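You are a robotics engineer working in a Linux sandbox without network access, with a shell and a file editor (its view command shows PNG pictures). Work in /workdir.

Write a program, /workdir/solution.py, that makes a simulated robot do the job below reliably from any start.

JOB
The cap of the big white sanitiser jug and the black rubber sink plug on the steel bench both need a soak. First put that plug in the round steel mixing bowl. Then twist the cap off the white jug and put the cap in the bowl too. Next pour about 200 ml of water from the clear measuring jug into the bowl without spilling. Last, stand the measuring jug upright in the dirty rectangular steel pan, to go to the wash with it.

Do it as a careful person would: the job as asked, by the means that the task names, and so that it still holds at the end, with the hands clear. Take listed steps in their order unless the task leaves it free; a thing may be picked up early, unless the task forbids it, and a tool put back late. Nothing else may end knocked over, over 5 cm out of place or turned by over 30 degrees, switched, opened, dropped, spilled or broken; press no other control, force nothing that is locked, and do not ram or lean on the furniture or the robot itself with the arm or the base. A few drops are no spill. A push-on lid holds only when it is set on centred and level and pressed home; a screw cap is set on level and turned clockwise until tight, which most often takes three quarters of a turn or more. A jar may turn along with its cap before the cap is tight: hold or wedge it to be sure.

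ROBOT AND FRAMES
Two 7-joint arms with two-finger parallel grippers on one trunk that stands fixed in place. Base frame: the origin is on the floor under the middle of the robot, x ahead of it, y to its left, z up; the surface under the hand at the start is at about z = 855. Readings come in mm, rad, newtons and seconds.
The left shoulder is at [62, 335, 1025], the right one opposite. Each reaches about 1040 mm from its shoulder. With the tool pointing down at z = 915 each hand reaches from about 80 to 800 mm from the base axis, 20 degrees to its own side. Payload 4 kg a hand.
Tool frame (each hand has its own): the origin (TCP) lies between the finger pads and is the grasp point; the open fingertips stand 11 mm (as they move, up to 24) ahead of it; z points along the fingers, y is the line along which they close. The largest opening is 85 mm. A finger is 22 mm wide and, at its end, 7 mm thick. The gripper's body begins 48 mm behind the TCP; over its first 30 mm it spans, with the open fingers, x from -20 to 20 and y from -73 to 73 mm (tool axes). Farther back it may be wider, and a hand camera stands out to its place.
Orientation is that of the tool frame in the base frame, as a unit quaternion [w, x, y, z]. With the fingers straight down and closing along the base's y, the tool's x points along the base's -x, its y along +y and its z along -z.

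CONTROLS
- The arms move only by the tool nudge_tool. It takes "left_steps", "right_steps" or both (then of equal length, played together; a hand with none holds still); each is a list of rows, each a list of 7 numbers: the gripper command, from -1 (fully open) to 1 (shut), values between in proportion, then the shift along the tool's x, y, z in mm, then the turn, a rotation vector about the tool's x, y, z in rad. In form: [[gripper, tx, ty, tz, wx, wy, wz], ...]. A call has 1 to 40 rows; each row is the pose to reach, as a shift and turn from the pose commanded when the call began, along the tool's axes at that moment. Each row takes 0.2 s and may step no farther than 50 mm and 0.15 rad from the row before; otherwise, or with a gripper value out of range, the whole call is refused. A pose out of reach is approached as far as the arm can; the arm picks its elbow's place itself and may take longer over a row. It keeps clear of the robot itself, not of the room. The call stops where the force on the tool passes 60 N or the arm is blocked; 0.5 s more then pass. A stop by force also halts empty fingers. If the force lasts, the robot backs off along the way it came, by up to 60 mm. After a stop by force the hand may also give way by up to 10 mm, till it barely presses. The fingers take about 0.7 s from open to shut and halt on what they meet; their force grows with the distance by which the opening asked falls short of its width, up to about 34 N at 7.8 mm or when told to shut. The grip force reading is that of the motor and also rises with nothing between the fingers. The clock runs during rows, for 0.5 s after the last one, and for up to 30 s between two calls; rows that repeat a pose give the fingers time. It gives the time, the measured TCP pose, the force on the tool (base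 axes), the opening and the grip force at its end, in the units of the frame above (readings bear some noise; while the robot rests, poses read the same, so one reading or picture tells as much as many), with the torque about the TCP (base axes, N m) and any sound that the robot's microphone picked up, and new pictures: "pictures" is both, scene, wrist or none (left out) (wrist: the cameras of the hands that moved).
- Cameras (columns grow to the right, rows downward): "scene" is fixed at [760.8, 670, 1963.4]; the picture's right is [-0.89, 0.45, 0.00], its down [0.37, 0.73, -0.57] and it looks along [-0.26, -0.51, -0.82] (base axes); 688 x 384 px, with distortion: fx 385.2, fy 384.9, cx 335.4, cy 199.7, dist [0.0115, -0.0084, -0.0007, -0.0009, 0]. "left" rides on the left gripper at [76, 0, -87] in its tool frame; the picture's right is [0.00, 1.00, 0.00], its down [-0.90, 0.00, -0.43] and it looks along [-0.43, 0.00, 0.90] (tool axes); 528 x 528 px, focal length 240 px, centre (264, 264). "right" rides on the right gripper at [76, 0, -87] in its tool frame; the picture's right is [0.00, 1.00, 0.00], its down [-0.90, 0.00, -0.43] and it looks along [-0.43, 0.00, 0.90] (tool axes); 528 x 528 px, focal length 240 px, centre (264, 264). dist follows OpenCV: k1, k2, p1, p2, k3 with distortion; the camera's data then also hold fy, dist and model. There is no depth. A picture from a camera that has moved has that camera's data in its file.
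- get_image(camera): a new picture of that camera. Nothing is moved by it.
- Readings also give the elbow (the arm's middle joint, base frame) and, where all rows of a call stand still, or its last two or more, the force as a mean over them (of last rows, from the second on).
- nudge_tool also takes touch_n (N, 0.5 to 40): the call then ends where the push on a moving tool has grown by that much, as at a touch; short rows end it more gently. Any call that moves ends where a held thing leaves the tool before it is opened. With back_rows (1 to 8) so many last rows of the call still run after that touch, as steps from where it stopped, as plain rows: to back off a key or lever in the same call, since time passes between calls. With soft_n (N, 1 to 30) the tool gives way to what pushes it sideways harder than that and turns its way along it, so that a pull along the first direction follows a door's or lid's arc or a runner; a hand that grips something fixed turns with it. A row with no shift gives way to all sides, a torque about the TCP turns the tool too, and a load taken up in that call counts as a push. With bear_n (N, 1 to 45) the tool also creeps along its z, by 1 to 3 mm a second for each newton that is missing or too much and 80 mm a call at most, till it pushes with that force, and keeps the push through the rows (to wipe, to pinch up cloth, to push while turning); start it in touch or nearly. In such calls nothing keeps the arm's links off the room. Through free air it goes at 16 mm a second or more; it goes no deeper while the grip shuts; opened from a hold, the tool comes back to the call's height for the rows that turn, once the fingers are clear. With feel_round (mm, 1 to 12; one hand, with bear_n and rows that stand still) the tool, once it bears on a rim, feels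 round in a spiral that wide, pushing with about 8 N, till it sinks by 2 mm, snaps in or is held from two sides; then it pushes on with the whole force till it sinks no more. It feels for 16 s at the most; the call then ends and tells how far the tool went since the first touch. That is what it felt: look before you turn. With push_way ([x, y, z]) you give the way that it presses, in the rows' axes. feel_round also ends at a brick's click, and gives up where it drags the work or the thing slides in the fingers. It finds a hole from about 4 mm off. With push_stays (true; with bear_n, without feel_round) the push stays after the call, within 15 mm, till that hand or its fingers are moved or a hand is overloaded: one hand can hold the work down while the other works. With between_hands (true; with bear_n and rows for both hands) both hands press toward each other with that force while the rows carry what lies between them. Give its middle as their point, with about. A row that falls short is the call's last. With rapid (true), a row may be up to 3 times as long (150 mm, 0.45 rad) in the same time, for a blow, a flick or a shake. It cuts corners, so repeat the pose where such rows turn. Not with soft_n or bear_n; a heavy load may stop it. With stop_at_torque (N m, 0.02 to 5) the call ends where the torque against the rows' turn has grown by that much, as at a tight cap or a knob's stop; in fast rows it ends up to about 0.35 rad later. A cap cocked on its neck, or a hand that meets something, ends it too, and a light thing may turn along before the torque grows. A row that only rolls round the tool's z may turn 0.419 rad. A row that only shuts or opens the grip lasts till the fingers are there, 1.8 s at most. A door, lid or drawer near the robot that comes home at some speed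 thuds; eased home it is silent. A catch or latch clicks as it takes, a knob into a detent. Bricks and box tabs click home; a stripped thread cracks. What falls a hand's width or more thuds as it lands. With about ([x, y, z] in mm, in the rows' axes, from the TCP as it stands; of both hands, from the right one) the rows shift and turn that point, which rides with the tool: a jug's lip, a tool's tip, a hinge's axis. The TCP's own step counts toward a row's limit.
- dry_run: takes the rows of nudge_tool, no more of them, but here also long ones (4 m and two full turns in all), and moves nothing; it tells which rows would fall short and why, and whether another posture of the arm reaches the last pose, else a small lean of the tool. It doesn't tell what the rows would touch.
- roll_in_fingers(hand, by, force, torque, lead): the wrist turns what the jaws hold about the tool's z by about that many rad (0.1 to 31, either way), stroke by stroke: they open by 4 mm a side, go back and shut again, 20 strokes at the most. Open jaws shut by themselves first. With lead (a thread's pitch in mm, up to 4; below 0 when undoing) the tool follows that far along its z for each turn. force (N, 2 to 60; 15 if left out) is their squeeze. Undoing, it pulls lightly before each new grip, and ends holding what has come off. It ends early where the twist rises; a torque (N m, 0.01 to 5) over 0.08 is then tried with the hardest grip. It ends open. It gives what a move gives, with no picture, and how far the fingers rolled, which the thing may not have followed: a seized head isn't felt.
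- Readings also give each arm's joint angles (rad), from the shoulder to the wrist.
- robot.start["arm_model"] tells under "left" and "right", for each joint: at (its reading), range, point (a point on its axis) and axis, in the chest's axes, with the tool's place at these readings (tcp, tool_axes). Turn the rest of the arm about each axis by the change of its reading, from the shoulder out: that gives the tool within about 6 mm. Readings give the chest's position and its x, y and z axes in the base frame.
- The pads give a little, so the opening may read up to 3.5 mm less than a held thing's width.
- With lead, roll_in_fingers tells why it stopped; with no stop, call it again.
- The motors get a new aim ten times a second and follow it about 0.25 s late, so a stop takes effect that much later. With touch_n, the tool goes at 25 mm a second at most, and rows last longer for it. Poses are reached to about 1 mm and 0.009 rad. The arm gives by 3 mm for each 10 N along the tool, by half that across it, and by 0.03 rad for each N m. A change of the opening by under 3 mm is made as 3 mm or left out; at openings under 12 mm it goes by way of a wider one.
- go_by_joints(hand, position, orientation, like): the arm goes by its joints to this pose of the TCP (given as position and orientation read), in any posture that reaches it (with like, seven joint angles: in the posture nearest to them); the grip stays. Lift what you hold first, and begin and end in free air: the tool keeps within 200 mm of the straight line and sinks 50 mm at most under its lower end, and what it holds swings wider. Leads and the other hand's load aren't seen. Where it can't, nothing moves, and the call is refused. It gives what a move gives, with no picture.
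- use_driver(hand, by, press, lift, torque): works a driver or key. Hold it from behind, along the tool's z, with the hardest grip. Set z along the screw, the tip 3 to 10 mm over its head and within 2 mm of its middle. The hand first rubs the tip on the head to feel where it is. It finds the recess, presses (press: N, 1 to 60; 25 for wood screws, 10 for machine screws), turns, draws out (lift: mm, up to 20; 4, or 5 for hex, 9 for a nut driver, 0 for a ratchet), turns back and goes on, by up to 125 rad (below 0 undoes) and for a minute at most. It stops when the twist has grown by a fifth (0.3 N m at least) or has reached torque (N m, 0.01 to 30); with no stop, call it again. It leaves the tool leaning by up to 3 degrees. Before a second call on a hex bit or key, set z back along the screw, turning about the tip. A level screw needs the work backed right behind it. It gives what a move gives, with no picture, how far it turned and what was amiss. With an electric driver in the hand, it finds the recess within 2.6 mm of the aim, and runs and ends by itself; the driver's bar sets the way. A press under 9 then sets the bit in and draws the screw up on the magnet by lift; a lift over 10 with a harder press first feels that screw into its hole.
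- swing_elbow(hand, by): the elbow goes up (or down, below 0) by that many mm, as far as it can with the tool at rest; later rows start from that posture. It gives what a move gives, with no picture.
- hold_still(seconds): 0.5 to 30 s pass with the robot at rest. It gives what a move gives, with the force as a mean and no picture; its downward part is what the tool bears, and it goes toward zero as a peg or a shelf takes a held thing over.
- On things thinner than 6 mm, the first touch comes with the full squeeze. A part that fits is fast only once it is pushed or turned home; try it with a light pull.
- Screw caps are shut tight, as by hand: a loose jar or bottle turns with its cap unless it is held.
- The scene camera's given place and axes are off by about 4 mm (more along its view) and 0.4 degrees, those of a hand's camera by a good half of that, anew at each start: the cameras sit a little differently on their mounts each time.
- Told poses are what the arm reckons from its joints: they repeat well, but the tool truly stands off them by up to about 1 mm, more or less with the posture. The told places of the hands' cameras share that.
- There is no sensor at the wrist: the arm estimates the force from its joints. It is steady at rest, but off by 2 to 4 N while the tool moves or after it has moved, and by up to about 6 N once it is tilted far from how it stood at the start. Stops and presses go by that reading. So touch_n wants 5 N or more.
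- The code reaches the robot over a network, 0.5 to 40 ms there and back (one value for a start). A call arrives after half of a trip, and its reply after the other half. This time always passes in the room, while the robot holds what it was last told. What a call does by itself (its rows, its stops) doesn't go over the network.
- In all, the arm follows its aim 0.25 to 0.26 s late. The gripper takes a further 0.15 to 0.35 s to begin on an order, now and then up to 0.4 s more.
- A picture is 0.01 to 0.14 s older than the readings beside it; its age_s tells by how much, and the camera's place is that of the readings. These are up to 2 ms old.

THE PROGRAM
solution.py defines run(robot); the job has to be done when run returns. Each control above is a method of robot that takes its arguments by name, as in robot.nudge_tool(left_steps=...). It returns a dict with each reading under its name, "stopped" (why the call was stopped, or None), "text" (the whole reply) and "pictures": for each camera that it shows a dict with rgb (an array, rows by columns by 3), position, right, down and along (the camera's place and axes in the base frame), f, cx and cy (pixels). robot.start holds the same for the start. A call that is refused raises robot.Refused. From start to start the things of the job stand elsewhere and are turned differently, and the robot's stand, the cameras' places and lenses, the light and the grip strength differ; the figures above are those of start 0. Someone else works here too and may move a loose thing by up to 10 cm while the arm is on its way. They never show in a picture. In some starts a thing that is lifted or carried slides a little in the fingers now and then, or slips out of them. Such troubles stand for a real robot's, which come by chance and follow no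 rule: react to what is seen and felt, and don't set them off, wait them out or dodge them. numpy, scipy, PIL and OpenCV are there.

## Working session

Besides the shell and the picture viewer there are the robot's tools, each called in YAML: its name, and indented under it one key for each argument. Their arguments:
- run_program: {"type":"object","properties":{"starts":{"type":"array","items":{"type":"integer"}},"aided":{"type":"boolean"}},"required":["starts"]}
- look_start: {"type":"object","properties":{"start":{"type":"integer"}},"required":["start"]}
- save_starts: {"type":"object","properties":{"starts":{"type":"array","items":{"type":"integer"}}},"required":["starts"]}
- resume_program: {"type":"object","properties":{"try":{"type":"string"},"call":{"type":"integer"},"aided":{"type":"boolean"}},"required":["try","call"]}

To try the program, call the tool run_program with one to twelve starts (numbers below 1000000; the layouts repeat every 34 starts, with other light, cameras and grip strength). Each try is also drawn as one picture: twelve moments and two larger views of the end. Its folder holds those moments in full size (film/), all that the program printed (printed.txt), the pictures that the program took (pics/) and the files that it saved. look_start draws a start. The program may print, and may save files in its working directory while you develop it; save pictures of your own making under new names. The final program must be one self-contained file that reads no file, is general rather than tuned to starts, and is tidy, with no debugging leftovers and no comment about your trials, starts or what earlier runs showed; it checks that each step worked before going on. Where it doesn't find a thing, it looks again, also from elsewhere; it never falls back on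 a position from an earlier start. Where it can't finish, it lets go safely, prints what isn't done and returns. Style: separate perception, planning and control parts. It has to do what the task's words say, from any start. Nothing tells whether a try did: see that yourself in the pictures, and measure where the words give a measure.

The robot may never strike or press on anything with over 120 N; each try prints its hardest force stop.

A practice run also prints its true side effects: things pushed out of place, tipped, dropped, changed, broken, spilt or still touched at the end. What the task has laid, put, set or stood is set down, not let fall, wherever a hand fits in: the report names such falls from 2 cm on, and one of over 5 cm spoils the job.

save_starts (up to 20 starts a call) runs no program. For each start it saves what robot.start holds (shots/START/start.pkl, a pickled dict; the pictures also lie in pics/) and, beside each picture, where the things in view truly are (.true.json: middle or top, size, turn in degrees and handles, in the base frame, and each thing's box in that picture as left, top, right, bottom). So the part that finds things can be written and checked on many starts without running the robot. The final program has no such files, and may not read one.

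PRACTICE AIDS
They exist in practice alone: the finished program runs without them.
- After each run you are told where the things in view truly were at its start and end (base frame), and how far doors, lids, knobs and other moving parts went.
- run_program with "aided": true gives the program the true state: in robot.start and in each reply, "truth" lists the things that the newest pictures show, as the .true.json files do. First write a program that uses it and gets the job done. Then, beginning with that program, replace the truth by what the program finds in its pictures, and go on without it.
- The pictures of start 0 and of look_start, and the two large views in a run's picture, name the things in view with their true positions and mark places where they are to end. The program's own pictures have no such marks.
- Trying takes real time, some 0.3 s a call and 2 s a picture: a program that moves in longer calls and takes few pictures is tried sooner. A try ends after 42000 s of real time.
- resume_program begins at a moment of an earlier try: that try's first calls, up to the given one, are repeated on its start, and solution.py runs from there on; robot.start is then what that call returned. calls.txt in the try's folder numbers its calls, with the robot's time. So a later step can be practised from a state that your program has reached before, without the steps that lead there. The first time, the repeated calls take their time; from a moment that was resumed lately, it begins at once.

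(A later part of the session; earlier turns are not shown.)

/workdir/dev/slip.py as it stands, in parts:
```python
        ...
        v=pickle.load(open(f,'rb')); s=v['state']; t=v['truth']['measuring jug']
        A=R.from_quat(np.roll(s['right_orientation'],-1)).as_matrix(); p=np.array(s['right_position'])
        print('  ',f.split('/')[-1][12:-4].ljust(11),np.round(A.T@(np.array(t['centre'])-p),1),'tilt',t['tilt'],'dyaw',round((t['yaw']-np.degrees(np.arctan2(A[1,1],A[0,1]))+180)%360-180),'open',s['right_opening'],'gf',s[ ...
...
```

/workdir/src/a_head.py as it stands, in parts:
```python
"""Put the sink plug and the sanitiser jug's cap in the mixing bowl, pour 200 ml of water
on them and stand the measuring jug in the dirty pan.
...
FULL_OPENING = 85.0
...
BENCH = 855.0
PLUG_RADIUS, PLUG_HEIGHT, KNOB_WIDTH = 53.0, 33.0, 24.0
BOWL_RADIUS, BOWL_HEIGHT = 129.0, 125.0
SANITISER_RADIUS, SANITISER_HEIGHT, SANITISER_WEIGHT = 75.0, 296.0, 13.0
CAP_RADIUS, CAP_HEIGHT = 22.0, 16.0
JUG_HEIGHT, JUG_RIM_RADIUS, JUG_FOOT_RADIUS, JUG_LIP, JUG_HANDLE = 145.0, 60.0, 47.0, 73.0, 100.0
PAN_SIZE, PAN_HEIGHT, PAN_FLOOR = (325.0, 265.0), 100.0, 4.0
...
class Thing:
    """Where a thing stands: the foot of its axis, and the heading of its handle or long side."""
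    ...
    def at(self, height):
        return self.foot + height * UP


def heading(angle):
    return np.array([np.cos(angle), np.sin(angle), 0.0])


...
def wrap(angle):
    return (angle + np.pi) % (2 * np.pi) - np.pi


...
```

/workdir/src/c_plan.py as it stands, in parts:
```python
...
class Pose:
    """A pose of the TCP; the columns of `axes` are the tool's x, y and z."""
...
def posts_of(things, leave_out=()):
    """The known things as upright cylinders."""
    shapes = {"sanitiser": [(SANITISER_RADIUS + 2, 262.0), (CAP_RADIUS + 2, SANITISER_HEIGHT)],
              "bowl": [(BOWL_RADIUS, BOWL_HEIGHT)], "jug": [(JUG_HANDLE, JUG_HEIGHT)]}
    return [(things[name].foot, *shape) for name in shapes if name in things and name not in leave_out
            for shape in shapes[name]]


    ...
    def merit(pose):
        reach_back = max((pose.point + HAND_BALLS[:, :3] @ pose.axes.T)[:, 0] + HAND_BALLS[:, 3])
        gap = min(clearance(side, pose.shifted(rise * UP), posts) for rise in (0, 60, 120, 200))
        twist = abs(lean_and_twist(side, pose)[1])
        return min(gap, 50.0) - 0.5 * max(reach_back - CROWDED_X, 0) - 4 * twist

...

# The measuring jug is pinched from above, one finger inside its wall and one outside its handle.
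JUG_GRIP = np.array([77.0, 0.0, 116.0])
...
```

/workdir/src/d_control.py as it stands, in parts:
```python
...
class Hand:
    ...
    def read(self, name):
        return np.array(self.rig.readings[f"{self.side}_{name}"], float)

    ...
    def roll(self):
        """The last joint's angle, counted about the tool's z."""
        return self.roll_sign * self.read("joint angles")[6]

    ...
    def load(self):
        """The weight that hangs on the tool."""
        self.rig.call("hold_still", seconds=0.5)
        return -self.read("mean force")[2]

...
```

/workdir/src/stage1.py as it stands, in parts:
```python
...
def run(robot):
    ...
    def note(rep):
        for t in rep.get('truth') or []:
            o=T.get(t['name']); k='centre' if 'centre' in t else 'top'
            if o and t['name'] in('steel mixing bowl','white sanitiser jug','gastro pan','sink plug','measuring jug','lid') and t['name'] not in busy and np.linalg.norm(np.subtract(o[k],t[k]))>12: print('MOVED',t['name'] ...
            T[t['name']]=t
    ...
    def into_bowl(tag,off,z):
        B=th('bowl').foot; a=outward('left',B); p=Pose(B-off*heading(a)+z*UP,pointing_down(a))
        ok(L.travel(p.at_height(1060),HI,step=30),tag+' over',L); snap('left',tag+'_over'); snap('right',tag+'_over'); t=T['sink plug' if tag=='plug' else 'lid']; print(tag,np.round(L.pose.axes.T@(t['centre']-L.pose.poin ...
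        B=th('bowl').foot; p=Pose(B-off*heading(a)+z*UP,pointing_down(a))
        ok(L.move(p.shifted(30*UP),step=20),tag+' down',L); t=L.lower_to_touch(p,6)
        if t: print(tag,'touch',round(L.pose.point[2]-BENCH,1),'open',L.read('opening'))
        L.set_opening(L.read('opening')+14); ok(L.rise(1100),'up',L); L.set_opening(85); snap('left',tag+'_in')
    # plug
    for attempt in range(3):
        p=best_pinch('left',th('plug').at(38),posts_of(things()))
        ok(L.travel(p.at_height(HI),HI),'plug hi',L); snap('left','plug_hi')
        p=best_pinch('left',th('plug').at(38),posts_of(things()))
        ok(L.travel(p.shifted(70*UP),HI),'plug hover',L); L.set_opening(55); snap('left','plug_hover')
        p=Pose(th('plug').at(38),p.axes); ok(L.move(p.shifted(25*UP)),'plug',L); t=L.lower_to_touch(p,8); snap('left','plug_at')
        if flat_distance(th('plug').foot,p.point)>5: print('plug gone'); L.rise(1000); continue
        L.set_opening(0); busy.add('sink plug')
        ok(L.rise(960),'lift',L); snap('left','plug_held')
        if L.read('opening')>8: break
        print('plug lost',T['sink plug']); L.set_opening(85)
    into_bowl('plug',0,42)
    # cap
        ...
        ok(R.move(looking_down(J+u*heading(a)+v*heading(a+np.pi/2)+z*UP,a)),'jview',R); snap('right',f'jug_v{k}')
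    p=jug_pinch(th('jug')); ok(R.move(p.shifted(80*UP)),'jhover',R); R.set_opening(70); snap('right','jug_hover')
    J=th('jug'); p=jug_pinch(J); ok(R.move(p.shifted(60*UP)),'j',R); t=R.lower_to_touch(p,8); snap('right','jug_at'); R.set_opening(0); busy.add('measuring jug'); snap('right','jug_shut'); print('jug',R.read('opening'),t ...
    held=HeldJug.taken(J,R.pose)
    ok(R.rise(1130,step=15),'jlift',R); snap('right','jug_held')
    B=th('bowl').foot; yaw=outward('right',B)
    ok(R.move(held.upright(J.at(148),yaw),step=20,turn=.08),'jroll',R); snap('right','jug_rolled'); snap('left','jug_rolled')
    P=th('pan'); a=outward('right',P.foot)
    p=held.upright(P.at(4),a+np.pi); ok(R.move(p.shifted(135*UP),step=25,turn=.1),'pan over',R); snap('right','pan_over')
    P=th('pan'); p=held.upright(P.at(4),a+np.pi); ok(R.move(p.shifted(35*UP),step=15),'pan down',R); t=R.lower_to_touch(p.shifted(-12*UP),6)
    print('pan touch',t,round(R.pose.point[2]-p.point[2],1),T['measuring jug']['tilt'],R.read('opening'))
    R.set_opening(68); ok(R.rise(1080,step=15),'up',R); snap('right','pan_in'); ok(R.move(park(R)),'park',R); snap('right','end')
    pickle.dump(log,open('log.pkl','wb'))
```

```bash
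cd /workdir
python - <<'E'
import pickle,numpy as np
from scipy.spatial.transform import Rotation as R
out=[]
for s in range(34):
    d=pickle.load(open(f'shots/{s}/start.pkl','rb'))
    for c in('left','right'):
        p=d['pictures'][c]; A=R.from_quat(np.roll(d[c+'_orientation'],-1)).as_matrix()
        out.append([*(A.T@(p['position']-np.array(d[c+'_position']))),*(A.T@p['along']),p['f'],p['cx'],p['cy'],'dist' in p,*p['rgb'].shape[:2]])
o=np.array(out,float); print(o.min(0).round(3),o.max(0).round(3))
E
cat > src/b1_view.py <<'E'
# ======================================================================================
# Perception: pictures and outlines
# ======================================================================================

COARSE, FINE = 2.0, 0.8


class View:
    """A hand camera's picture, with its geometry, its edges and the part that the gripper hides."""

    def __init__(self, picture, tool, opening):
        self.rgb = np.asarray(picture["rgb"], np.float32)
        self.eye = np.asarray(picture["position"], float)
        self.axes = np.array([picture["right"], picture["down"], picture["along"]], float)
        self.focal = np.array([picture["f"], picture.get("fy", picture["f"])])
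        self.centre = np.array([picture["cx"], picture["cy"]]) - 0.5
        self.tool = tool
        self.open = self.past_gripper(opening)
        self.smooth = cv2.GaussianBlur(self.rgb, (0, 0), 0.8)
        gradient = np.dstack([cv2.Sobel(self.smooth, cv2.CV_32F, 1, 0), cv2.Sobel(self.smooth, cv2.CV_32F, 0, 1)]) / 8
        across, down = gradient[..., :3], gradient[..., 3:]
        energy = (gradient ** 2).sum(axis=2)
        doubled = np.dstack([(across ** 2 - down ** 2).sum(axis=2), 2 * (across * down).sum(axis=2)])
        doubled /= (energy + 2 * np.median(energy[self.open]) + 2)[..., None]
        self.grain = {blur: cv2.GaussianBlur(doubled, (0, 0), blur) for blur in (COARSE, FINE)}

    def project(self, points):
        local = (points - self.eye) @ self.axes.T
        return self.centre + self.focal * local[..., :2] / np.maximum(local[..., 2:], 1.0)

    def past_gripper(self, opening):
        """Which pixels show the room rather than the gripper."""
        half = opening / 2
        finger = [(13, half - 2, 26), (13, half + 11, 26), (16, half - 4, -16), (16, half + 20, -16)]
        links = [(16, half - 4, -16), (16, half + 34, -16), (22, half - 4, -36), (22, 90, -50), (22, 10, -75), (22, 90, -75)]
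        body = [(24, 0, -46), (24, 30, -46), (40, 0, -62), (40, 46, -62), (40, 0, -80), (40, 46, -80)]
        mask = np.ones(self.rgb.shape[:2], np.uint8)
        for part in (finger, links, body):
            for side in (1, -1):
                corners = np.array([(sign * x, side * y, z) for x, y, z in part for sign in (1, -1)])
                pixels = self.project(self.tool.point + corners @ self.tool.axes.T)
                cv2.fillConvexPoly(mask, cv2.convexHull(pixels.round().astype(np.int32)), 0)
        mask[[0, -1]] = mask[:, [0, -1]] = 0
        return mask.astype(bool)

    def sample(self, image, pixels):
        """An image's values at the pixels, and whether these show the room."""
        columns, rows = np.moveaxis(np.clip(pixels, 0, np.array(self.open.shape[::-1]) - 1.001), -1, 0)
        left, top = columns.astype(int), rows.astype(int)
        u, v = (columns - left)[..., None], (rows - top)[..., None]
        values = ((1 - v) * ((1 - u) * image[top, left] + u * image[top, left + 1])
                  + v * ((1 - u) * image[top + 1, left] + u * image[top + 1, left + 1]))
        return values, self.open[top, left] & self.open[top + 1, left + 1]

    def colours(self, points):
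        return self.sample(self.smooth, self.project(points))

    def edges(self, outline, blur):
        """How well an edge in the picture runs along each piece of an outline, and which pieces are seen."""
        ends = self.project(outline)
        along = ends[..., 1, :] - ends[..., 0, :]
        doubled = np.stack([along[..., 1] ** 2 - along[..., 0] ** 2, -2 * along[..., 0] * along[..., 1]], axis=-1)
        grain, seen = self.sample(self.grain[blur], ends.mean(axis=-2))
        return (grain * doubled).sum(axis=-1) / ((along ** 2).sum(axis=-1) + 1e-9), seen


def pieces(points):
    """An outline: the short pieces between a curve's points."""
    return np.stack([points[:-1], points[1:]], axis=1)


def ring(radius, height, count=48):
    angles = np.linspace(0, 2 * np.pi, count + 1)
    return np.column_stack([radius * np.cos(angles), radius * np.sin(angles), np.full(count + 1, height)])


def line(start, end, count):
    return pieces(np.linspace(start, end, count + 1))


def mean_of_seen(samples):
    """The mean of (values, seen) pairs over their last axis, drawn toward 0 where little is seen."""
    values, seen = (np.concatenate(part, axis=-1) for part in zip(*samples))
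    return (values * seen).sum(axis=-1) / (0.9 * seen.sum(axis=-1) + 0.1 * seen.shape[-1])


def match(views, outline, blur):
    return mean_of_seen([view.edges(outline, blur) for view in views])


def placed(points, places):
    """A thing's own points in the base frame, for each place (x, y, z, yaw)."""
    places = np.reshape(places, (-1, 4) + (1,) * (points.ndim - 1))
    x, y, z, yaw = (places[:, i] for i in range(4))
    cos, sin = np.cos(yaw), np.sin(yaw)
    return np.stack([x + cos * points[..., 0] - sin * points[..., 1],
                     y + sin * points[..., 0] + cos * points[..., 1], z + points[..., 2]], axis=-1)
E
cat > dev/ds.py <<'E'
import glob,pickle,numpy as np,cv2,sys,os
def build(parts):
    g={}; exec(''.join(open('/workdir/src/'+p).read()+'\n\n' for p in parts),g); return g
G=build([p for p in ['a_head.py','b1_view.py','b2_find.py','b3_jug.py','c_plan.py'] if os.path.exists('/workdir/src/'+p)]); globals().update({k:v for k,v in G.items() if not k.startswith('__')})
RUNS=sorted(glob.glob('/workdir/runs/01[23]_start*'),key=lambda s:int(s.split('start')[1]))
def files(run,*tags): return [f for f in sorted(glob.glob(run+'/v_*.pkl')) if any(f.endswith('_'+t+'.pkl') for t in tags) and '_scene_' not in f]
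def view(f):
    d=pickle.load(open(f,'rb')); s=d['state']; c=d['cam']
    v=View(d['pic'],Pose(np.array(s[c+'_position']),Rotation.from_quat(np.roll(s[c+'_orientation'],-1)).as_matrix()),s[c+'_opening']); v.truth=d['truth']; v.name=f; v.state=s; return v
def views(run,*tags): return [view(f) for f in files(run,*tags)]
def th(v,n):
    T=v.truth
    if n=='pan': t=T['gastro pan']; return Thing(np.array([*t['top'][:2],BENCH]),np.radians(t['yaw']))
    t=T[{'plug':'sink plug','bowl':'steel mixing bowl','sanitiser':'lid','cap':'lid','jug':'measuring jug'}[n]]
    f=np.array([*t['centre'][:2],BENCH]); y=np.radians(t['yaw'])
    if n=='jug': f=f-13.5*heading(y)
    if n=='sanitiser': y=np.radians(T['white sanitiser jug']['yaw'])+np.pi/2
    return Thing(f,y)
def draw(v,outs,s=2,box=None,im=None):
    im=cv2.resize((v.rgb if im is None else im).clip(0,255).astype(np.uint8),None,fx=s,fy=s,interpolation=cv2.INTER_CUBIC)
    for o,c in zip(outs,[(255,0,0),(0,255,0),(0,0,255),(255,255,0),(255,0,255)]*3):
        for u in v.project(o).reshape(-1,2,2).mean(1):
            if np.abs(u).max()<2000: cv2.circle(im,tuple(int(x) for x in ((u+.5)*s-.5)*16),12,c,-1,cv2.LINE_AA,4)
    if box is not None:
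        im=cv2.copyMakeBorder(im,600,600,600,600,0); im=im[600+int(box[1]*s):,600+int(box[0]*s):][:int(box[2]*s),:int(box[3]*s)].copy()
    cv2.putText(im,v.name.split('start')[1][:-4],(3,12),0,.45,(255,255,0)); return im
def sheet(ims,cols,out='/workdir/view/m1.png'):
    ims=list(ims)
    while len(ims)%cols: ims.append(ims[0]*0)
    cv2.imwrite(out,np.vstack([np.hstack(ims[i:i+cols]) for i in range(0,len(ims),cols)])[...,::-1])
E
cat > dev/t1.py <<'E'
from ds import *
ims=[]
for v in views(RUNS[1],'s0','plug_at','jug_held')+views(RUNS[9],'s0','cap_over','jug_held'):
    im=v.rgb.copy(); im[~v.open]=im[~v.open]*1.5+[0,0,70]; ims.append(draw(v,[],1,im=im)[200:])
sheet(ims,4)
E
cd dev; python t1.py
```

```text
[ 7.5000e+01 -8.5100e-01 -8.7453e+01 -4.3200e-01 -2.0000e-03  9.0200e-01
  2.4050e+02  2.6400e+02  2.6400e+02  0.0000e+00  5.2800e+02  5.2800e+02] [ 7.6600e+01  1.0000e+00 -8.5999e+01 -4.2800e-01  2.0000e-03  9.0400e-01
  2.4050e+02  2.6400e+02  2.6400e+02  0.0000e+00  5.2800e+02  5.2800e+02]
```

View /workdir/view/m1.png

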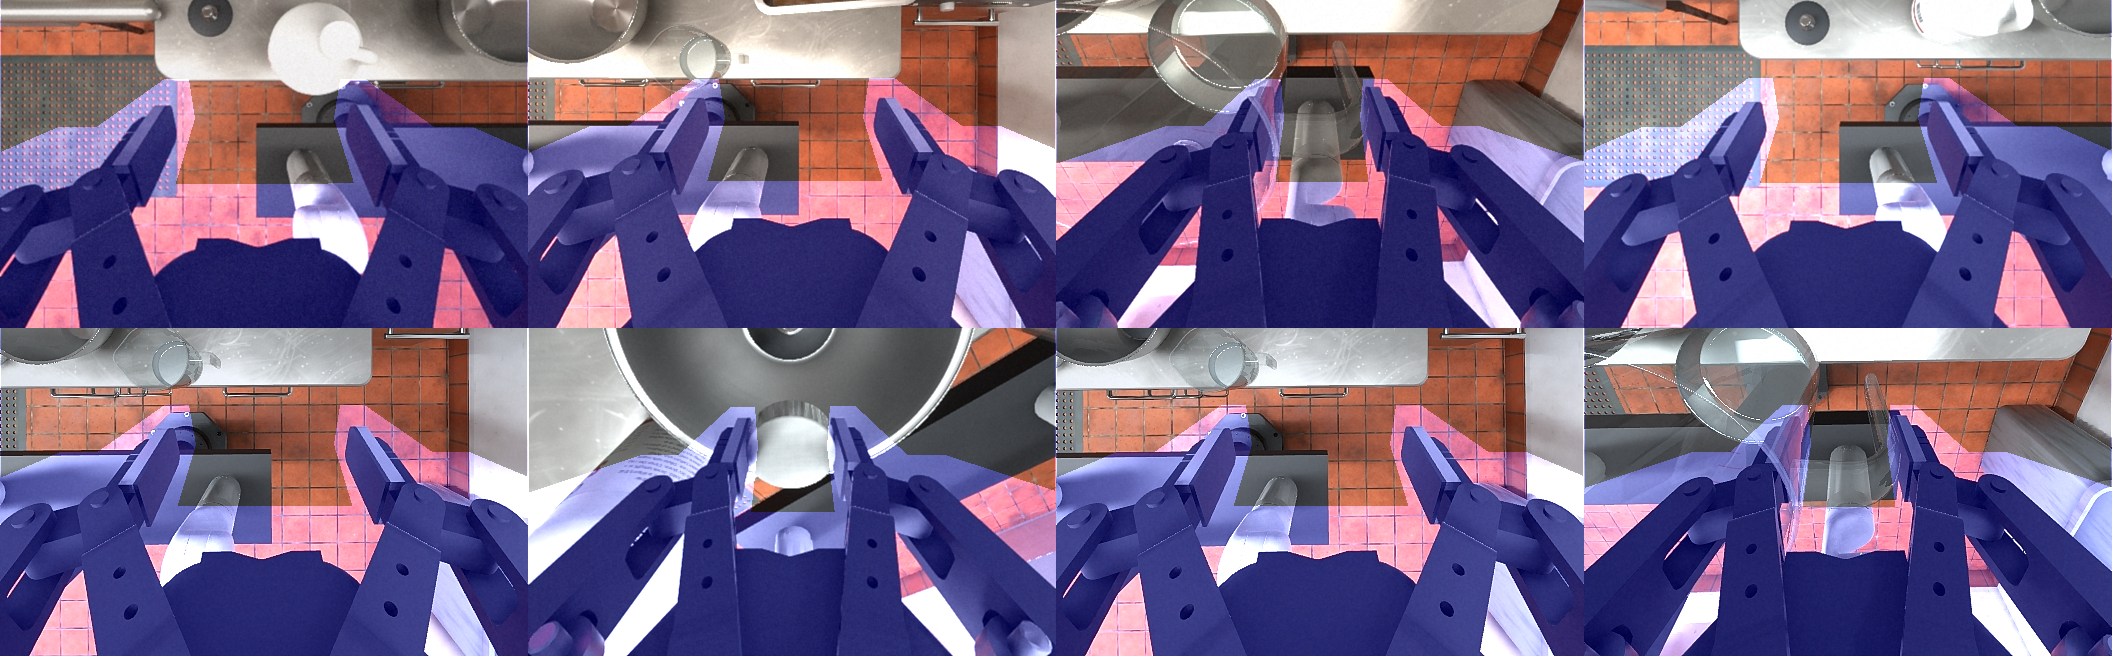

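```bash
cd /workdir; python - <<'E'
s=open('src/b1_view.py').read()
a=s.index("        half = opening / 2"); b=s.index("        mask = np.ones")
s=s[:a]+'''        half, tip = opening / 2, 26 - 12 * (opening / FULL_OPENING) ** 2
        finger = [(13, half - 2, tip), (13, half + 10, tip), (13, half - 2, tip - 42), (13, half + 12, tip - 42)]
        links = [(14, half - 2, tip - 42), (14, half + 27, tip - 42), (21, half - 2, tip - 56), (14, 75, -58),
                 (21, 10, -75), (14, 80, -75)]
        body = [(20, 0, -54), (20, 22, -54), (36, 0, -72), (36, 42, -72), (36, 0, -82), (36, 42, -82)]
'''+s[b:]
open('src/b1_view.py','w').write(s)
E
cd dev; python t1.py; cat > t2.py <<'E'
# mean edge response of rings (r,z) about the true axis, over all starts
from ds import *
import matplotlib; matplotlib.use('Agg'); import matplotlib.pyplot as plt
spec={'plug':(('plug_hi','plug_hover','plug_at'),np.arange(5,65,.5),np.arange(-6,45,1.)),
 'bowl':(('s0','s1','plug_over','plug_in','cap_in'),np.arange(110,140,.5),np.arange(110,140,1.)),
 'sanitiser':(('s0','s1','cap_v0','cap_v1','cap_v2','cap_v3'),np.arange(10,85,1.),np.arange(150,310,2.)),
 'jug':(('jug_v0','jug_v1','jug_v2','jug_v3'),np.arange(38,68,.5),np.arange(-8,155,1.5))}
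fig,ax=plt.subplots(1,4,figsize=(18,7))
for a,(n,(tags,rs,zs)) in zip(ax,spec.items()):
    O=np.array([[pieces(ring(r,z,32)) for r in rs] for z in zs]); acc=0
    for run in RUNS[::2]:
        vs=views(run,*tags); acc=acc+mean_of_seen([v.edges(O+th(v,n).foot,FINE) for v in vs if n!='plug' or 'sink plug' in v.truth])
    im=a.imshow(acc/10,origin='lower',extent=[rs[0],rs[-1],zs[0],zs[-1]],aspect='auto'); a.set_title(n); plt.colorbar(im)
plt.tight_layout(); plt.savefig('../view/m2.png',dpi=90)
E
time python t2.py
```

```text
Traceback (most recent call last):
  File "/workdir/dev/t2.py", line 3, in <module>
    import matplotlib; matplotlib.use('Agg'); import matplotlib.pyplot as plt
    ^^^^^^^^^^^^^^^^^
ModuleNotFoundError: No module named 'matplotlib'

real	0m0.786s
user	0m0.831s
sys	0m0.108s
```

```bash
cd /workdir/dev; cat >> ds.py <<'E'
def heat(a,xs,ys,title,w=430,h=600):
    im=cv2.applyColorMap(cv2.resize(((a-a.min())/(np.ptp(a)+1e-9)*255).astype(np.uint8)[::-1],(w,h),interpolation=cv2.INTER_NEAREST),cv2.COLORMAP_VIRIDIS)[...,::-1].copy()
    for x in xs[::max(len(xs)//8,1)]: cv2.putText(im,f'|{x:g}',(int((np.searchsorted(xs,x)+.5)/len(xs)*w),h-4),0,.4,(255,255,255))
    for y in ys[::max(len(ys)//14,1)]: cv2.putText(im,f'-{y:g}',(0,int(h-(np.searchsorted(ys,y)+.5)/len(ys)*h)+4),0,.4,(255,255,255))
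    cv2.putText(im,f'{title} max {a.max():.2f}',(120,14),0,.5,(255,255,255)); return im
def peaks(a,xs,ys,n=5):
    m=(a==ndimage.maximum_filter(a,5)); i,j=np.nonzero(m); o=np.argsort(-a[i,j])[:n]
    return [(float(xs[j[k]]),float(ys[i[k]]),round(float(a[i[k],j[k]]),2)) for k in o]
E
python - <<'E'
s=open('t2.py').read()
s=s.replace("import matplotlib; matplotlib.use('Agg'); import matplotlib.pyplot as plt\n","").replace("fig,ax=plt.subplots(1,4,figsize=(18,7))","ims=[]").replace("for a,(n,(tags,rs,zs)) in zip(ax,spec.items()):","for n,(tags,rs,zs) in spec.items():")
s=s[:s.index("    im=a.imshow")]+"    ims.append(heat(acc/10,rs,zs,n)); print(n,peaks(acc/10,rs,zs,6))\nsheet(ims,4,'../view/m2.png')\n"
open('t2.py','w').write(s)
E
time python t2.py
```

```text
plug [(52.5, 3.0, 0.77), (12.5, 31.0, 0.43), (20.5, 13.0, 0.42), (23.0, 31.0, 0.22), (26.0, 44.0, 0.19), (32.0, 36.0, 0.15)]
bowl [(126.0, 121.0, 0.68)]
sanitiser [(75.0, 174.0, 0.51), (22.0, 294.0, 0.49), (10.0, 228.0, 0.08), (73.0, 280.0, 0.04), (73.0, 302.0, 0.02), (83.0, 246.0, 0.02)]
jug [(50.5, 11.5, 0.5), (49.5, 40.0, 0.45), (58.5, 143.5, 0.4), (43.5, 83.5, 0.21), (56.5, 68.5, 0.19), (63.5, 94.0, 0.18)]
real	0m28.449s
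user	0m26.961s
sys	0m0.804s
```

View /workdir/view/m2.png

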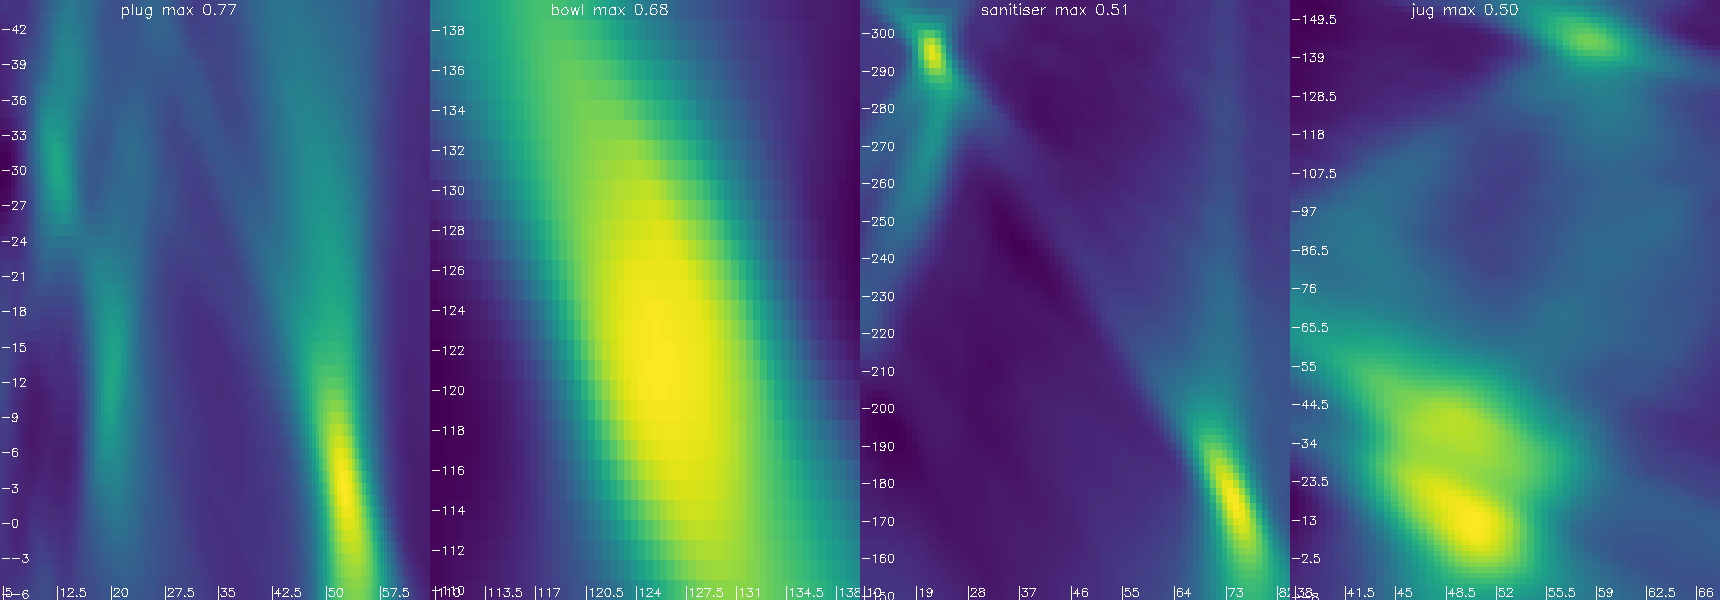

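View /workdir/view/m1.png

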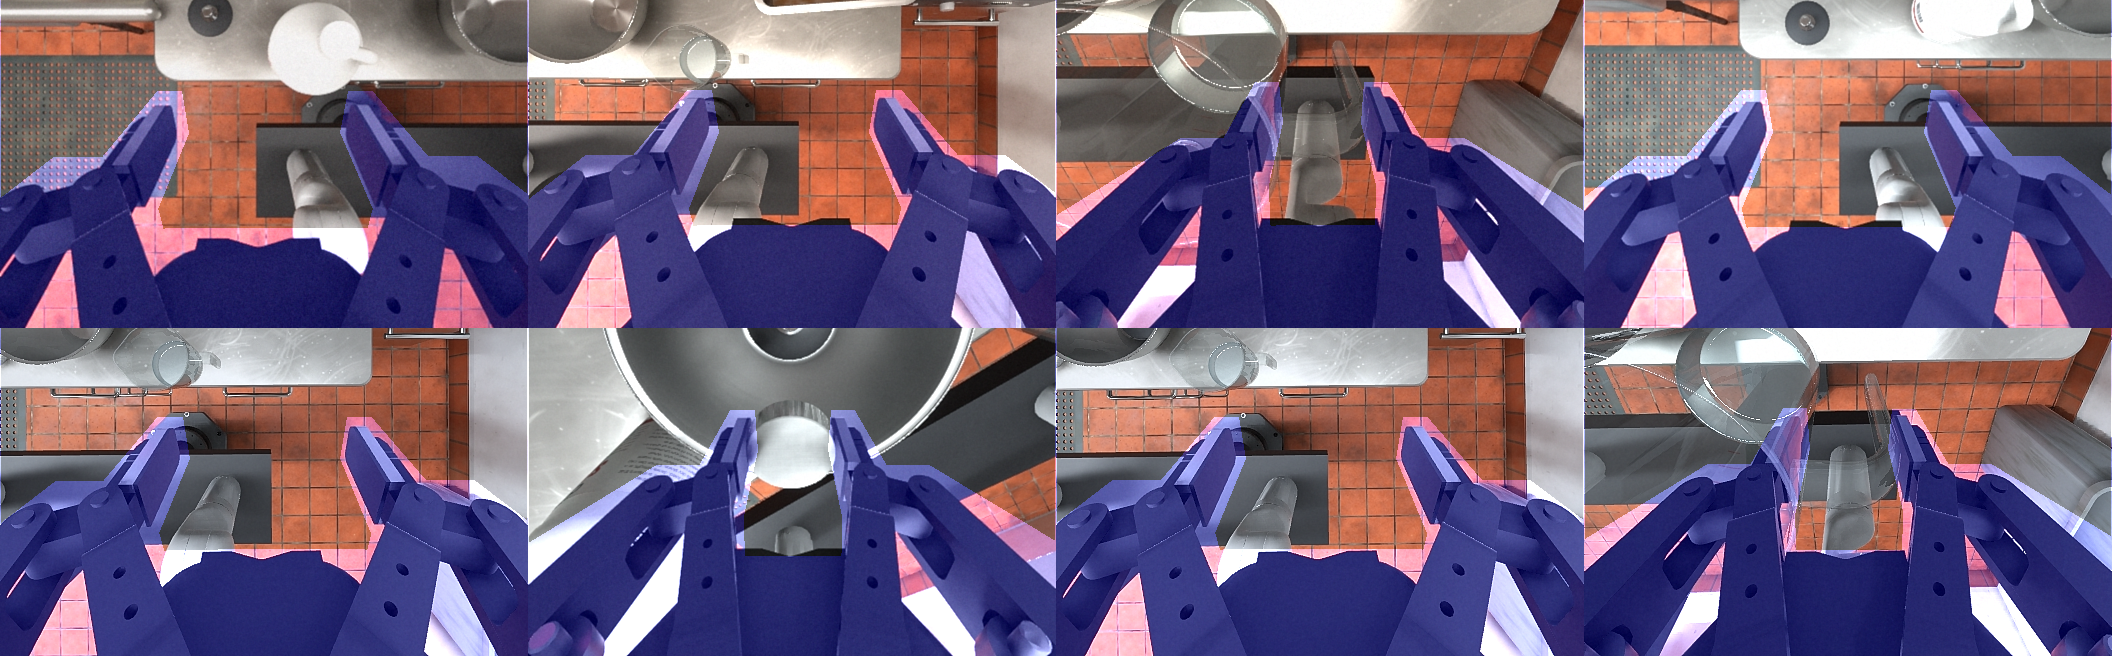

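```bash
cd /workdir/dev; sed -i 's/body = \[(20, 0, -54), (20, 22, -54)/body = [(20, 0, -51), (20, 22, -51)/' ../src/b1_view.py; cat > t3.py <<'E'
from ds import *
def P(o,t): return placed(o,[*t.foot,t.yaw])[0]
ims=[]
def acc_map(n,tags,O,runs=RUNS[::2]):
    acc=0
    for run in runs:
        vs=views(run,*tags); acc=acc+mean_of_seen([v.edges(P(O,th(v,n)),FINE) for v in vs])
    return acc/len(runs)
# pan: lines parallel to long side at (y,z), short side at (x,z)
ys=np.arange(90,145,1.); zs=np.arange(-4,115,2.)
O=np.array([[np.vstack([line([-100,s*y,z],[100,s*y,z],8) for s in(1,-1)]) for y in ys] for z in zs]); a=acc_map('pan',('s0','s1','end','pan_over'),O); print('pan y',peaks(a,ys,zs)); ims.append(heat(a,ys,zs,'pan y',320))
xs=np.arange(120,175,1.)
O=np.array([[np.vstack([line([s*x,-80,z],[s*x,80,z],8) for s in(1,-1)]) for x in xs] for z in zs]); a=acc_map('pan',('s0','s1','end','pan_over'),O); print('pan x',peaks(a,xs,zs)); ims.append(heat(a,xs,zs,'pan x',320))
# handles: best orientation-specific response in the plane y=+-w
def handle(n,tags,rs,zs,w):
    best=None
    for ang in np.radians([0,45,90,135]):
        d=np.array([np.cos(ang),0,np.sin(ang)])
        O=np.array([[np.vstack([line(np.array([r,s*w,z])-d,np.array([r,s*w,z])+d,1) for s in(1,-1)]) for r in rs] for z in zs]); a=acc_map(n,tags,O,RUNS)
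        best=a if best is None else np.maximum(best,a)
    return best
rs=np.arange(20,95,1.); zs=np.arange(170,300,2.); a=handle('sanitiser',('cap_v0','cap_v1','cap_v2','cap_v3','s0','s1'),rs,zs,9); ims.append(heat(a,rs,zs,'san handle',430)); print(peaks(a,rs,zs,8))
rs=np.arange(45,110,1.); zs=np.arange(10,155,2.); a=handle('jug',('jug_v0','jug_v1','jug_v2','jug_v3'),rs,zs,9); ims.append(heat(a,rs,zs,'jug handle',430)); print(peaks(a,rs,zs,8))
H=max(i.shape[0] for i in ims); cv2.imwrite('../view/m2.png',np.hstack(ims)[...,::-1])
E
time python t3.py
```

```text
pan y [(117.0, 100.0, 0.74), (132.0, 100.0, 0.65), (128.0, 90.0, 0.59), (113.0, 76.0, 0.59), (117.0, 66.0, 0.58)]
pan x [(147.0, 100.0, 0.68), (145.0, 72.0, 0.59), (158.0, 88.0, 0.56), (162.0, 100.0, 0.53), (163.0, 44.0, 0.49)]
[(54.0, 242.0, 0.54), (57.0, 194.0, 0.37), (41.0, 222.0, 0.31), (72.0, 200.0, 0.25), (72.0, 208.0, 0.25), (33.0, 170.0, 0.17), (26.0, 206.0, 0.15), (56.0, 276.0, 0.15)]
[(95.0, 70.0, 0.46), (92.0, 84.0, 0.41), (67.0, 136.0, 0.34), (97.0, 104.0, 0.3), (90.0, 110.0, 0.29), (72.0, 132.0, 0.29), (76.0, 132.0, 0.29), (97.0, 20.0, 0.24)]
real	0m57.071s
user	0m55.067s
sys	0m0.968s
```

View /workdir/view/m2.png

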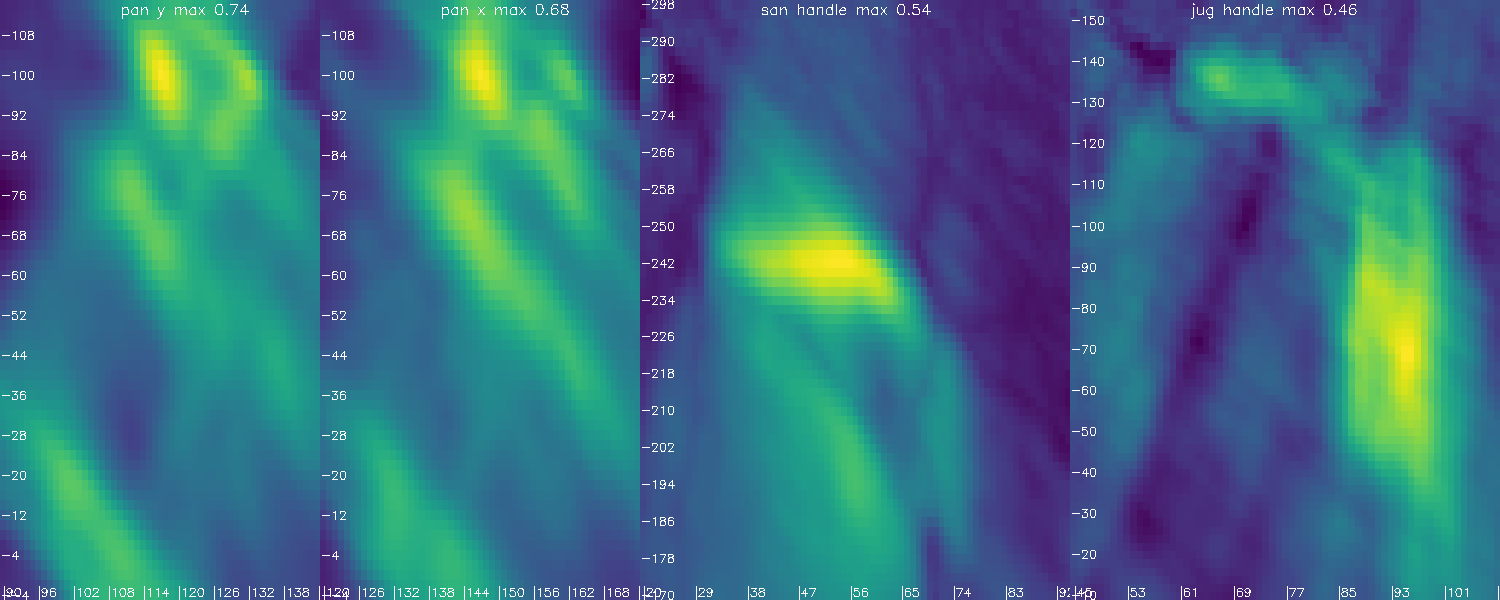

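```bash
cd /workdir; cat > src/b2_find.py <<'E'
# ======================================================================================
# Perception: finding the things
# ======================================================================================

WORK_AREA = ((310.0, 780.0), (-680.0, 790.0))


def rectangle(half_length, half_width, height, corner=25.0):
    sides = [([-half_length + corner, sign * half_width, height], [half_length - corner, sign * half_width, height])
             for sign in (1, -1)]
    sides += [([sign * half_length, -half_width + corner, height], [sign * half_length, half_width - corner, height])
              for sign in (1, -1)]
    return np.vstack([line(*side, 6) for side in sides])


def jug_rim(count):
    """The measuring jug's rim, drawn out into the spout on the side opposite the handle."""
    points = ring(1.0, JUG_HEIGHT - 1.5, count)
    off_spout = np.abs(wrap(np.arctan2(points[:, 1], points[:, 0]) - np.pi))
    points[:, :2] *= (JUG_RIM_RADIUS - 1.5 + np.interp(np.degrees(off_spout), *SPOUT_SHAPE))[:, None]
    return points


SPOUT_SHAPE = ([0, 5, 10, 15, 20, 25, 30, 40, 50], [13.5, 12.7, 10.6, 8.0, 5.4, 3.2, 1.8, 0.4, 0])
PLUG_EDGE = pieces(ring(PLUG_RADIUS - 0.5, 3.0, 32))
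PLUG_FACE = np.stack([ring(radius, 6.0, 16)[:-1] for radius in (32.0, 39.0, 46.0)])
PLUG_SURROUND = ring(PLUG_RADIUS + 7, 0.0, 16)[:-1]
BOWL_EDGE = pieces(ring(BOWL_RADIUS - 3, BOWL_HEIGHT - 4))
SANITISER_EDGE = pieces(ring(SANITISER_RADIUS, 174.0, 32))
SANITISER_TOP = np.vstack([ring(55.0, 185.0, 8)[:-1], ring(25.0, 230.0, 4)[:-1]])
SANITISER_HANDLE = np.vstack([line([38, side, 244], [62, side, 241], 4) for side in (9, -9)])
CAP_EDGE = pieces(ring(CAP_RADIUS, SANITISER_HEIGHT - 1.5, 24))
PAN_EDGE = np.vstack([rectangle(147.0, 117.0, PAN_HEIGHT), rectangle(162.0, 132.0, PAN_HEIGHT)])
PAN_MOUTH = np.array([[x, y, PAN_HEIGHT] for x in (-125, -60, 0, 60, 125) for y in (-95, 0, 95)], float)
JUG_ROUND_EDGE = np.vstack([pieces(ring(JUG_RIM_RADIUS - 1.5, JUG_HEIGHT - 1.5, 32)),
                            pieces(ring(49.5, 40.0, 16)), pieces(ring(50.0, 11.0, 16))])
JUG_RIM_EDGE = pieces(jug_rim(72))
JUG_HANDLE_EDGE = np.vstack([line(start, end, count) for side in (9, -9) for start, end, count in (
    ([62, side, 136], [80, side, 133], 4), ([94, side, 105], [94, side, 45], 4))])


def brightness(colours):
    return colours.mean(axis=-1)


def saturation(colours):
    return np.ptp(colours, axis=-1) / (colours.max(axis=-1) + 10)


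def plug_merit(views, places, blur):
    """A round edge with even, dark rubber inside it."""
    rubber = []
    for view in views:
        face, face_seen = view.colours(placed(PLUG_FACE, places))
        surround, seen = view.colours(placed(PLUG_SURROUND, places))
        light, outside = brightness(face).max(axis=1), brightness(surround)
        dark = np.clip(4 * (outside - light) / (outside + light + 1), -1, 1)
        even = np.clip(1.3 - 3 * np.ptp(brightness(face), axis=1) / (light + 10), 0, 1)
        grey = np.clip(2 - 5 * saturation(face).max(axis=1), 0, 1)
        rubber.append((dark * even * grey, seen & face_seen.all(axis=1)))
    return 0.7 * match(views, placed(PLUG_EDGE, places), blur) + 0.3 * mean_of_seen(rubber)


def bowl_merit(views, places, blur):
    return match(views, placed(BOWL_EDGE, places), blur)


def sanitiser_merit(views, places, blur):
    """The shoulder's and the cap's round edges, with white between them."""
    white = []
    for view in views:
        colours, seen = view.colours(placed(SANITISER_TOP, places))
        ratio = colours.min(axis=-1) / np.median(brightness(view.rgb)[view.open])
        white.append((np.clip(4 * (ratio - 1), 0, 1), seen))
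    edges = match(views, placed(np.vstack([SANITISER_EDGE, CAP_EDGE]), places), blur)
    return edges * (0.5 + 0.5 * mean_of_seen(white))


def sanitiser_handle_merit(views, places, blur):
    return match(views, placed(SANITISER_HANDLE, places), blur)


def pan_merit(views, places, blur):
    """A rectangular rim round a brown inside."""
    brown = []
    for view in views:
        colours, seen = view.colours(placed(PAN_MOUTH, places))
        brown.append((np.clip(4 * (colours[..., 0] - colours[..., 2]) / (colours[..., 0] + 10), 0, 1), seen))
    return match(views, placed(PAN_EDGE, places), blur) * (0.4 + 0.6 * mean_of_seen(brown))


def round_jug_merit(views, places, blur):
    return match(views, placed(JUG_ROUND_EDGE, places), blur)


def jug_merit(views, places, blur):
    return match(views, placed(np.vstack([JUG_RIM_EDGE, JUG_HANDLE_EDGE]), places), blur)


def grid(*axes):
    return np.stack(np.meshgrid(*axes, indexing="ij"), axis=-1).reshape(-1, len(axes))


def climb(merit, start, steps, rounds=5):
    """The nearby best of a function of rows of numbers, by steps that halve; and its value."""
    best, moves = np.array(start, float), grid(*([0.0, -step, step] if step else [0.0] for step in steps))
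    for _ in range(rounds):
        for _ in range(6):
            values = merit(best + moves)
            best = best + moves[values.argmax()]
            if values.argmax() == 0:
                break
        moves = moves / 2
    return best, values.max()


def search(views, merit, area, step, yaws=(0.0,), z=BENCH, keep_off=()):
    """The best place in an area ((x0, x1), (y0, y1)) that is off the circles (middle, radius) given."""
    places = grid(*(np.arange(low, high + 1e-6, step) for low, high in area), [z], yaws)
    for middle, radius in keep_off:
        places = places[np.hypot(*(places[:, :2] - middle[:2]).T) > radius]
    values = np.concatenate([merit(views, part, COARSE) for part in np.array_split(places, len(places) // 3000 + 1)])
    turn = (yaws[1] - yaws[0]) / 2 if len(yaws) > 1 else 0.0
    found = []
    for _ in range(4):
        start = places[values.argmax()]
        values[(np.hypot(*(places[:, :2] - start[:2]).T) < 15) & (np.abs(wrap(places[:, 3] - start[3])) < 0.3)] = -1
        near, _ = climb(lambda rows: merit(views, rows, COARSE), start, (step / 2, step / 2, 0, turn), 2)
        found.append(climb(lambda rows: merit(views, rows, FINE), near, (1.5, 1.5, 1.5, turn / 3), 3))
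    place, score = max(found, key=lambda pair: pair[1] - 0.01 * max(abs(pair[0][2] - z) - 5, 0))
    return Thing(np.array([place[0], place[1], z]), place[3], score)


def around(point, reach):
    return (point[0] - reach, point[0] + reach), (point[1] - reach, point[1] + reach)
E
cat > dev/t4.py <<'E'
from ds import *
import time
def rep(n,t,T,sym=2*np.pi): return f'{n} {np.round((t.foot-T.foot)[:2]).astype(int)} {t.score:.2f}'+(f' {np.degrees((t.yaw-T.yaw+sym/2)%sym-sym/2):.0f}d' if sym<7 else '')
for run in RUNS[int(sys.argv[1])::2]:
    vs=views(run,'s0','s1'); v=vs[0]; out=[]; t0=time.time()
    for n,m,step,yaws,sym in[('plug',plug_merit,7,(0.,),9),('bowl',bowl_merit,7,(0.,),9),('sanitiser',sanitiser_merit,6,(0.,),9),('jug',round_jug_merit,6,(0.,),9),('pan',pan_merit,14,np.radians(np.arange(0,180,10)),np.pi)]:
        t=search(vs,m,WORK_AREA,step,yaws); T=th(vs[-1],n); t2=search(vs,m,WORK_AREA,step,yaws,keep_off=[(T.foot,40)]); out.append(rep(n[:4],t,T,sym)+f'/{t2.score:.2f}')
    print(run.split('start')[1],' | '.join(out),round(time.time()-t0),flush=True)
E
cd dev; (python t4.py 0 > o0.txt & python t4.py 1 > o1.txt; wait); sort -n o0.txt o1.txt
```

```text
1 plug [2 1] 0.64/0.30 | bowl [-4 -3] 0.62/0.31 | sani [0 1] 0.47/0.19 | jug [-2  2] 0.45/0.27 | pan [2 1] 0.70 -1d/0.70 42
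2 plug [-1  2] 0.88/0.26 | bowl [-2 -1] 0.75/0.33 | sani [-1  2] 0.47/0.19 | jug [2 4] 0.48/0.28 | pan [1 4] 0.71 1d/0.71 40
3 plug [-2 -5] 0.45/0.30 | bowl [-1 -2] 0.69/0.30 | sani [-2 -3] 0.60/0.22 | jug [1 1] 0.46/0.25 | pan [1 0] 0.65 -0d/0.65 39
4 plug [0 1] 0.84/0.34 | bowl [-1 -3] 0.75/0.31 | sani [-2  0] 0.57/0.15 | jug [-1  3] 0.47/0.23 | pan [-1  1] 0.64 0d/0.64 38
5 plug [-2 -3] 0.81/0.34 | bowl [1 3] 0.74/0.30 | sani [-2 -1] 0.48/0.17 | jug [1 3] 0.51/0.34 | pan [-1  3] 0.77 0d/0.77 38
6 plug [3 0] 0.57/0.28 | bowl [-3  3] 0.61/0.28 | sani [1 0] 0.56/0.19 | jug [5 1] 0.32/0.22 | pan [-1  1] 0.63 -0d/0.63 36
7 plug [-2  0] 0.86/0.41 | bowl [-3 -4] 0.59/0.31 | sani [-1  0] 0.66/0.18 | jug [-1 -2] 0.59/0.35 | pan [-1 -2] 0.54 0d/0.53 39
8 plug [0 0] 0.81/0.25 | bowl [-1 -4] 0.74/0.28 | sani [-2  0] 0.57/0.20 | jug [-2 -3] 0.46/0.34 | pan [-2 -3] 0.59 -0d/0.59 39
9 plug [-3  0] 0.64/0.46 | bowl [-2  6] 0.74/0.28 | sani [-1  1] 0.65/0.22 | jug [2 3] 0.49/0.26 | pan [-1  2] 0.66 -0d/0.66 39
10 plug [1 2] 0.89/0.30 | bowl [0 0] 0.69/0.32 | sani [0 2] 0.51/0.23 | jug [0 5] 0.50/0.30 | pan [2 5] 0.62 1d/0.62 37
11 plug [-4 -3] 0.68/0.36 | bowl [ 0 -5] 0.75/0.30 | sani [-1 -2] 0.66/0.20 | jug [ 4 -3] 0.48/0.23 | pan [ 6 -3] 0.57 0d/0.55 37
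12 plug [-4 -3] 0.54/0.25 | bowl [-3 -2] 0.78/0.24 | sani [-4  0] 0.50/0.26 | jug [0 1] 0.36/0.24 | pan [2 1] 0.65 0d/0.41 38
13 plug [ 2 -2] 0.88/0.27 | bowl [-1  2] 0.74/0.29 | sani [ 2 -1] 0.57/0.21 | jug [1 0] 0.35/0.33 | pan [2 0] 0.63 -0d/0.63 39
14 plug [-2 -1] 0.85/0.40 | bowl [-4 -3] 0.70/0.31 | sani [-1  0] 0.64/0.19 | jug [ 2 -1] 0.56/0.29 | pan [ 1 -1] 0.63 -0d/0.63 39
15 plug [-7 -3] 0.83/0.48 | bowl [-5  6] 0.63/0.31 | sani [-4  1] 0.62/0.21 | jug [0 0] 0.49/0.25 | pan [2 5] 0.58 0d/0.58 40
16 plug [4 1] 0.87/0.34 | bowl [1 1] 0.81/0.41 | sani [4 0] 0.61/0.19 | jug [ 1 -1] 0.46/0.27 | pan [-1 -4] 0.68 -1d/0.40 38
17 plug [-1 -3] 0.83/0.28 | bowl [ 0 -4] 0.80/0.31 | sani [-1 -1] 0.48/0.22 | jug [ 2 -4] 0.52/0.24 | pan [ 0 -3] 0.73 0d/0.73 39
18 plug [-2 -2] 0.87/0.42 | bowl [-2 -4] 0.76/0.28 | sani [-1  0] 0.61/0.17 | jug [-1 -2] 0.50/0.28 | pan [1 0] 0.62 0d/0.55 38
19 plug [6 0] 0.81/0.26 | bowl [ 0 -4] 0.70/0.28 | sani [3 0] 0.59/0.22 | jug [ 3 -1] 0.37/0.33 | pan [0 0] 0.63 -1d/0.63 36
20 plug [-2 -2] 0.86/0.28 | bowl [-2 -4] 0.68/0.25 | sani [-1 -1] 0.44/0.23 | jug [ 0 -1] 0.38/0.34 | pan [-2  0] 0.66 1d/0.66 37
```

```bash
cd /workdir/dev; cat > t5.py <<'E'
from ds import *
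ims=[];ims2=[]
for run,tag in[(RUNS[0],'jug_v1'),(RUNS[6],'jug_v1'),(RUNS[9],'jug_v2'),(RUNS[12],'jug_v0'),(RUNS[12],'jug_held')]:
    v=views(run,tag)[0]; t=th(v,'jug'); c=v.project(t.at(25+(v.truth['measuring jug']['centre'][2]-927)))
    h=85 if 'held' in tag else 56; box=(c[0]-h,c[1]-h,2*h,2*h); s=392/(2*h)
    ims.append(draw(v,[],s,box)[:390,:390])
    tint=((v.smooth[...,1]+v.smooth[...,2])/2-v.smooth[...,0])/(v.smooth.mean(2)+10); m=np.median(tint[int(c[1]-h):int(c[1]+h),int(c[0]-h):int(c[0]+h)])
    ims2.append(draw(v,[],s,box,np.dstack([(tint-m)*1000+128]*3))[:390,:390])
sheet(ims+ims2,5)
E
python t5.py
```

```text
(no output)
```

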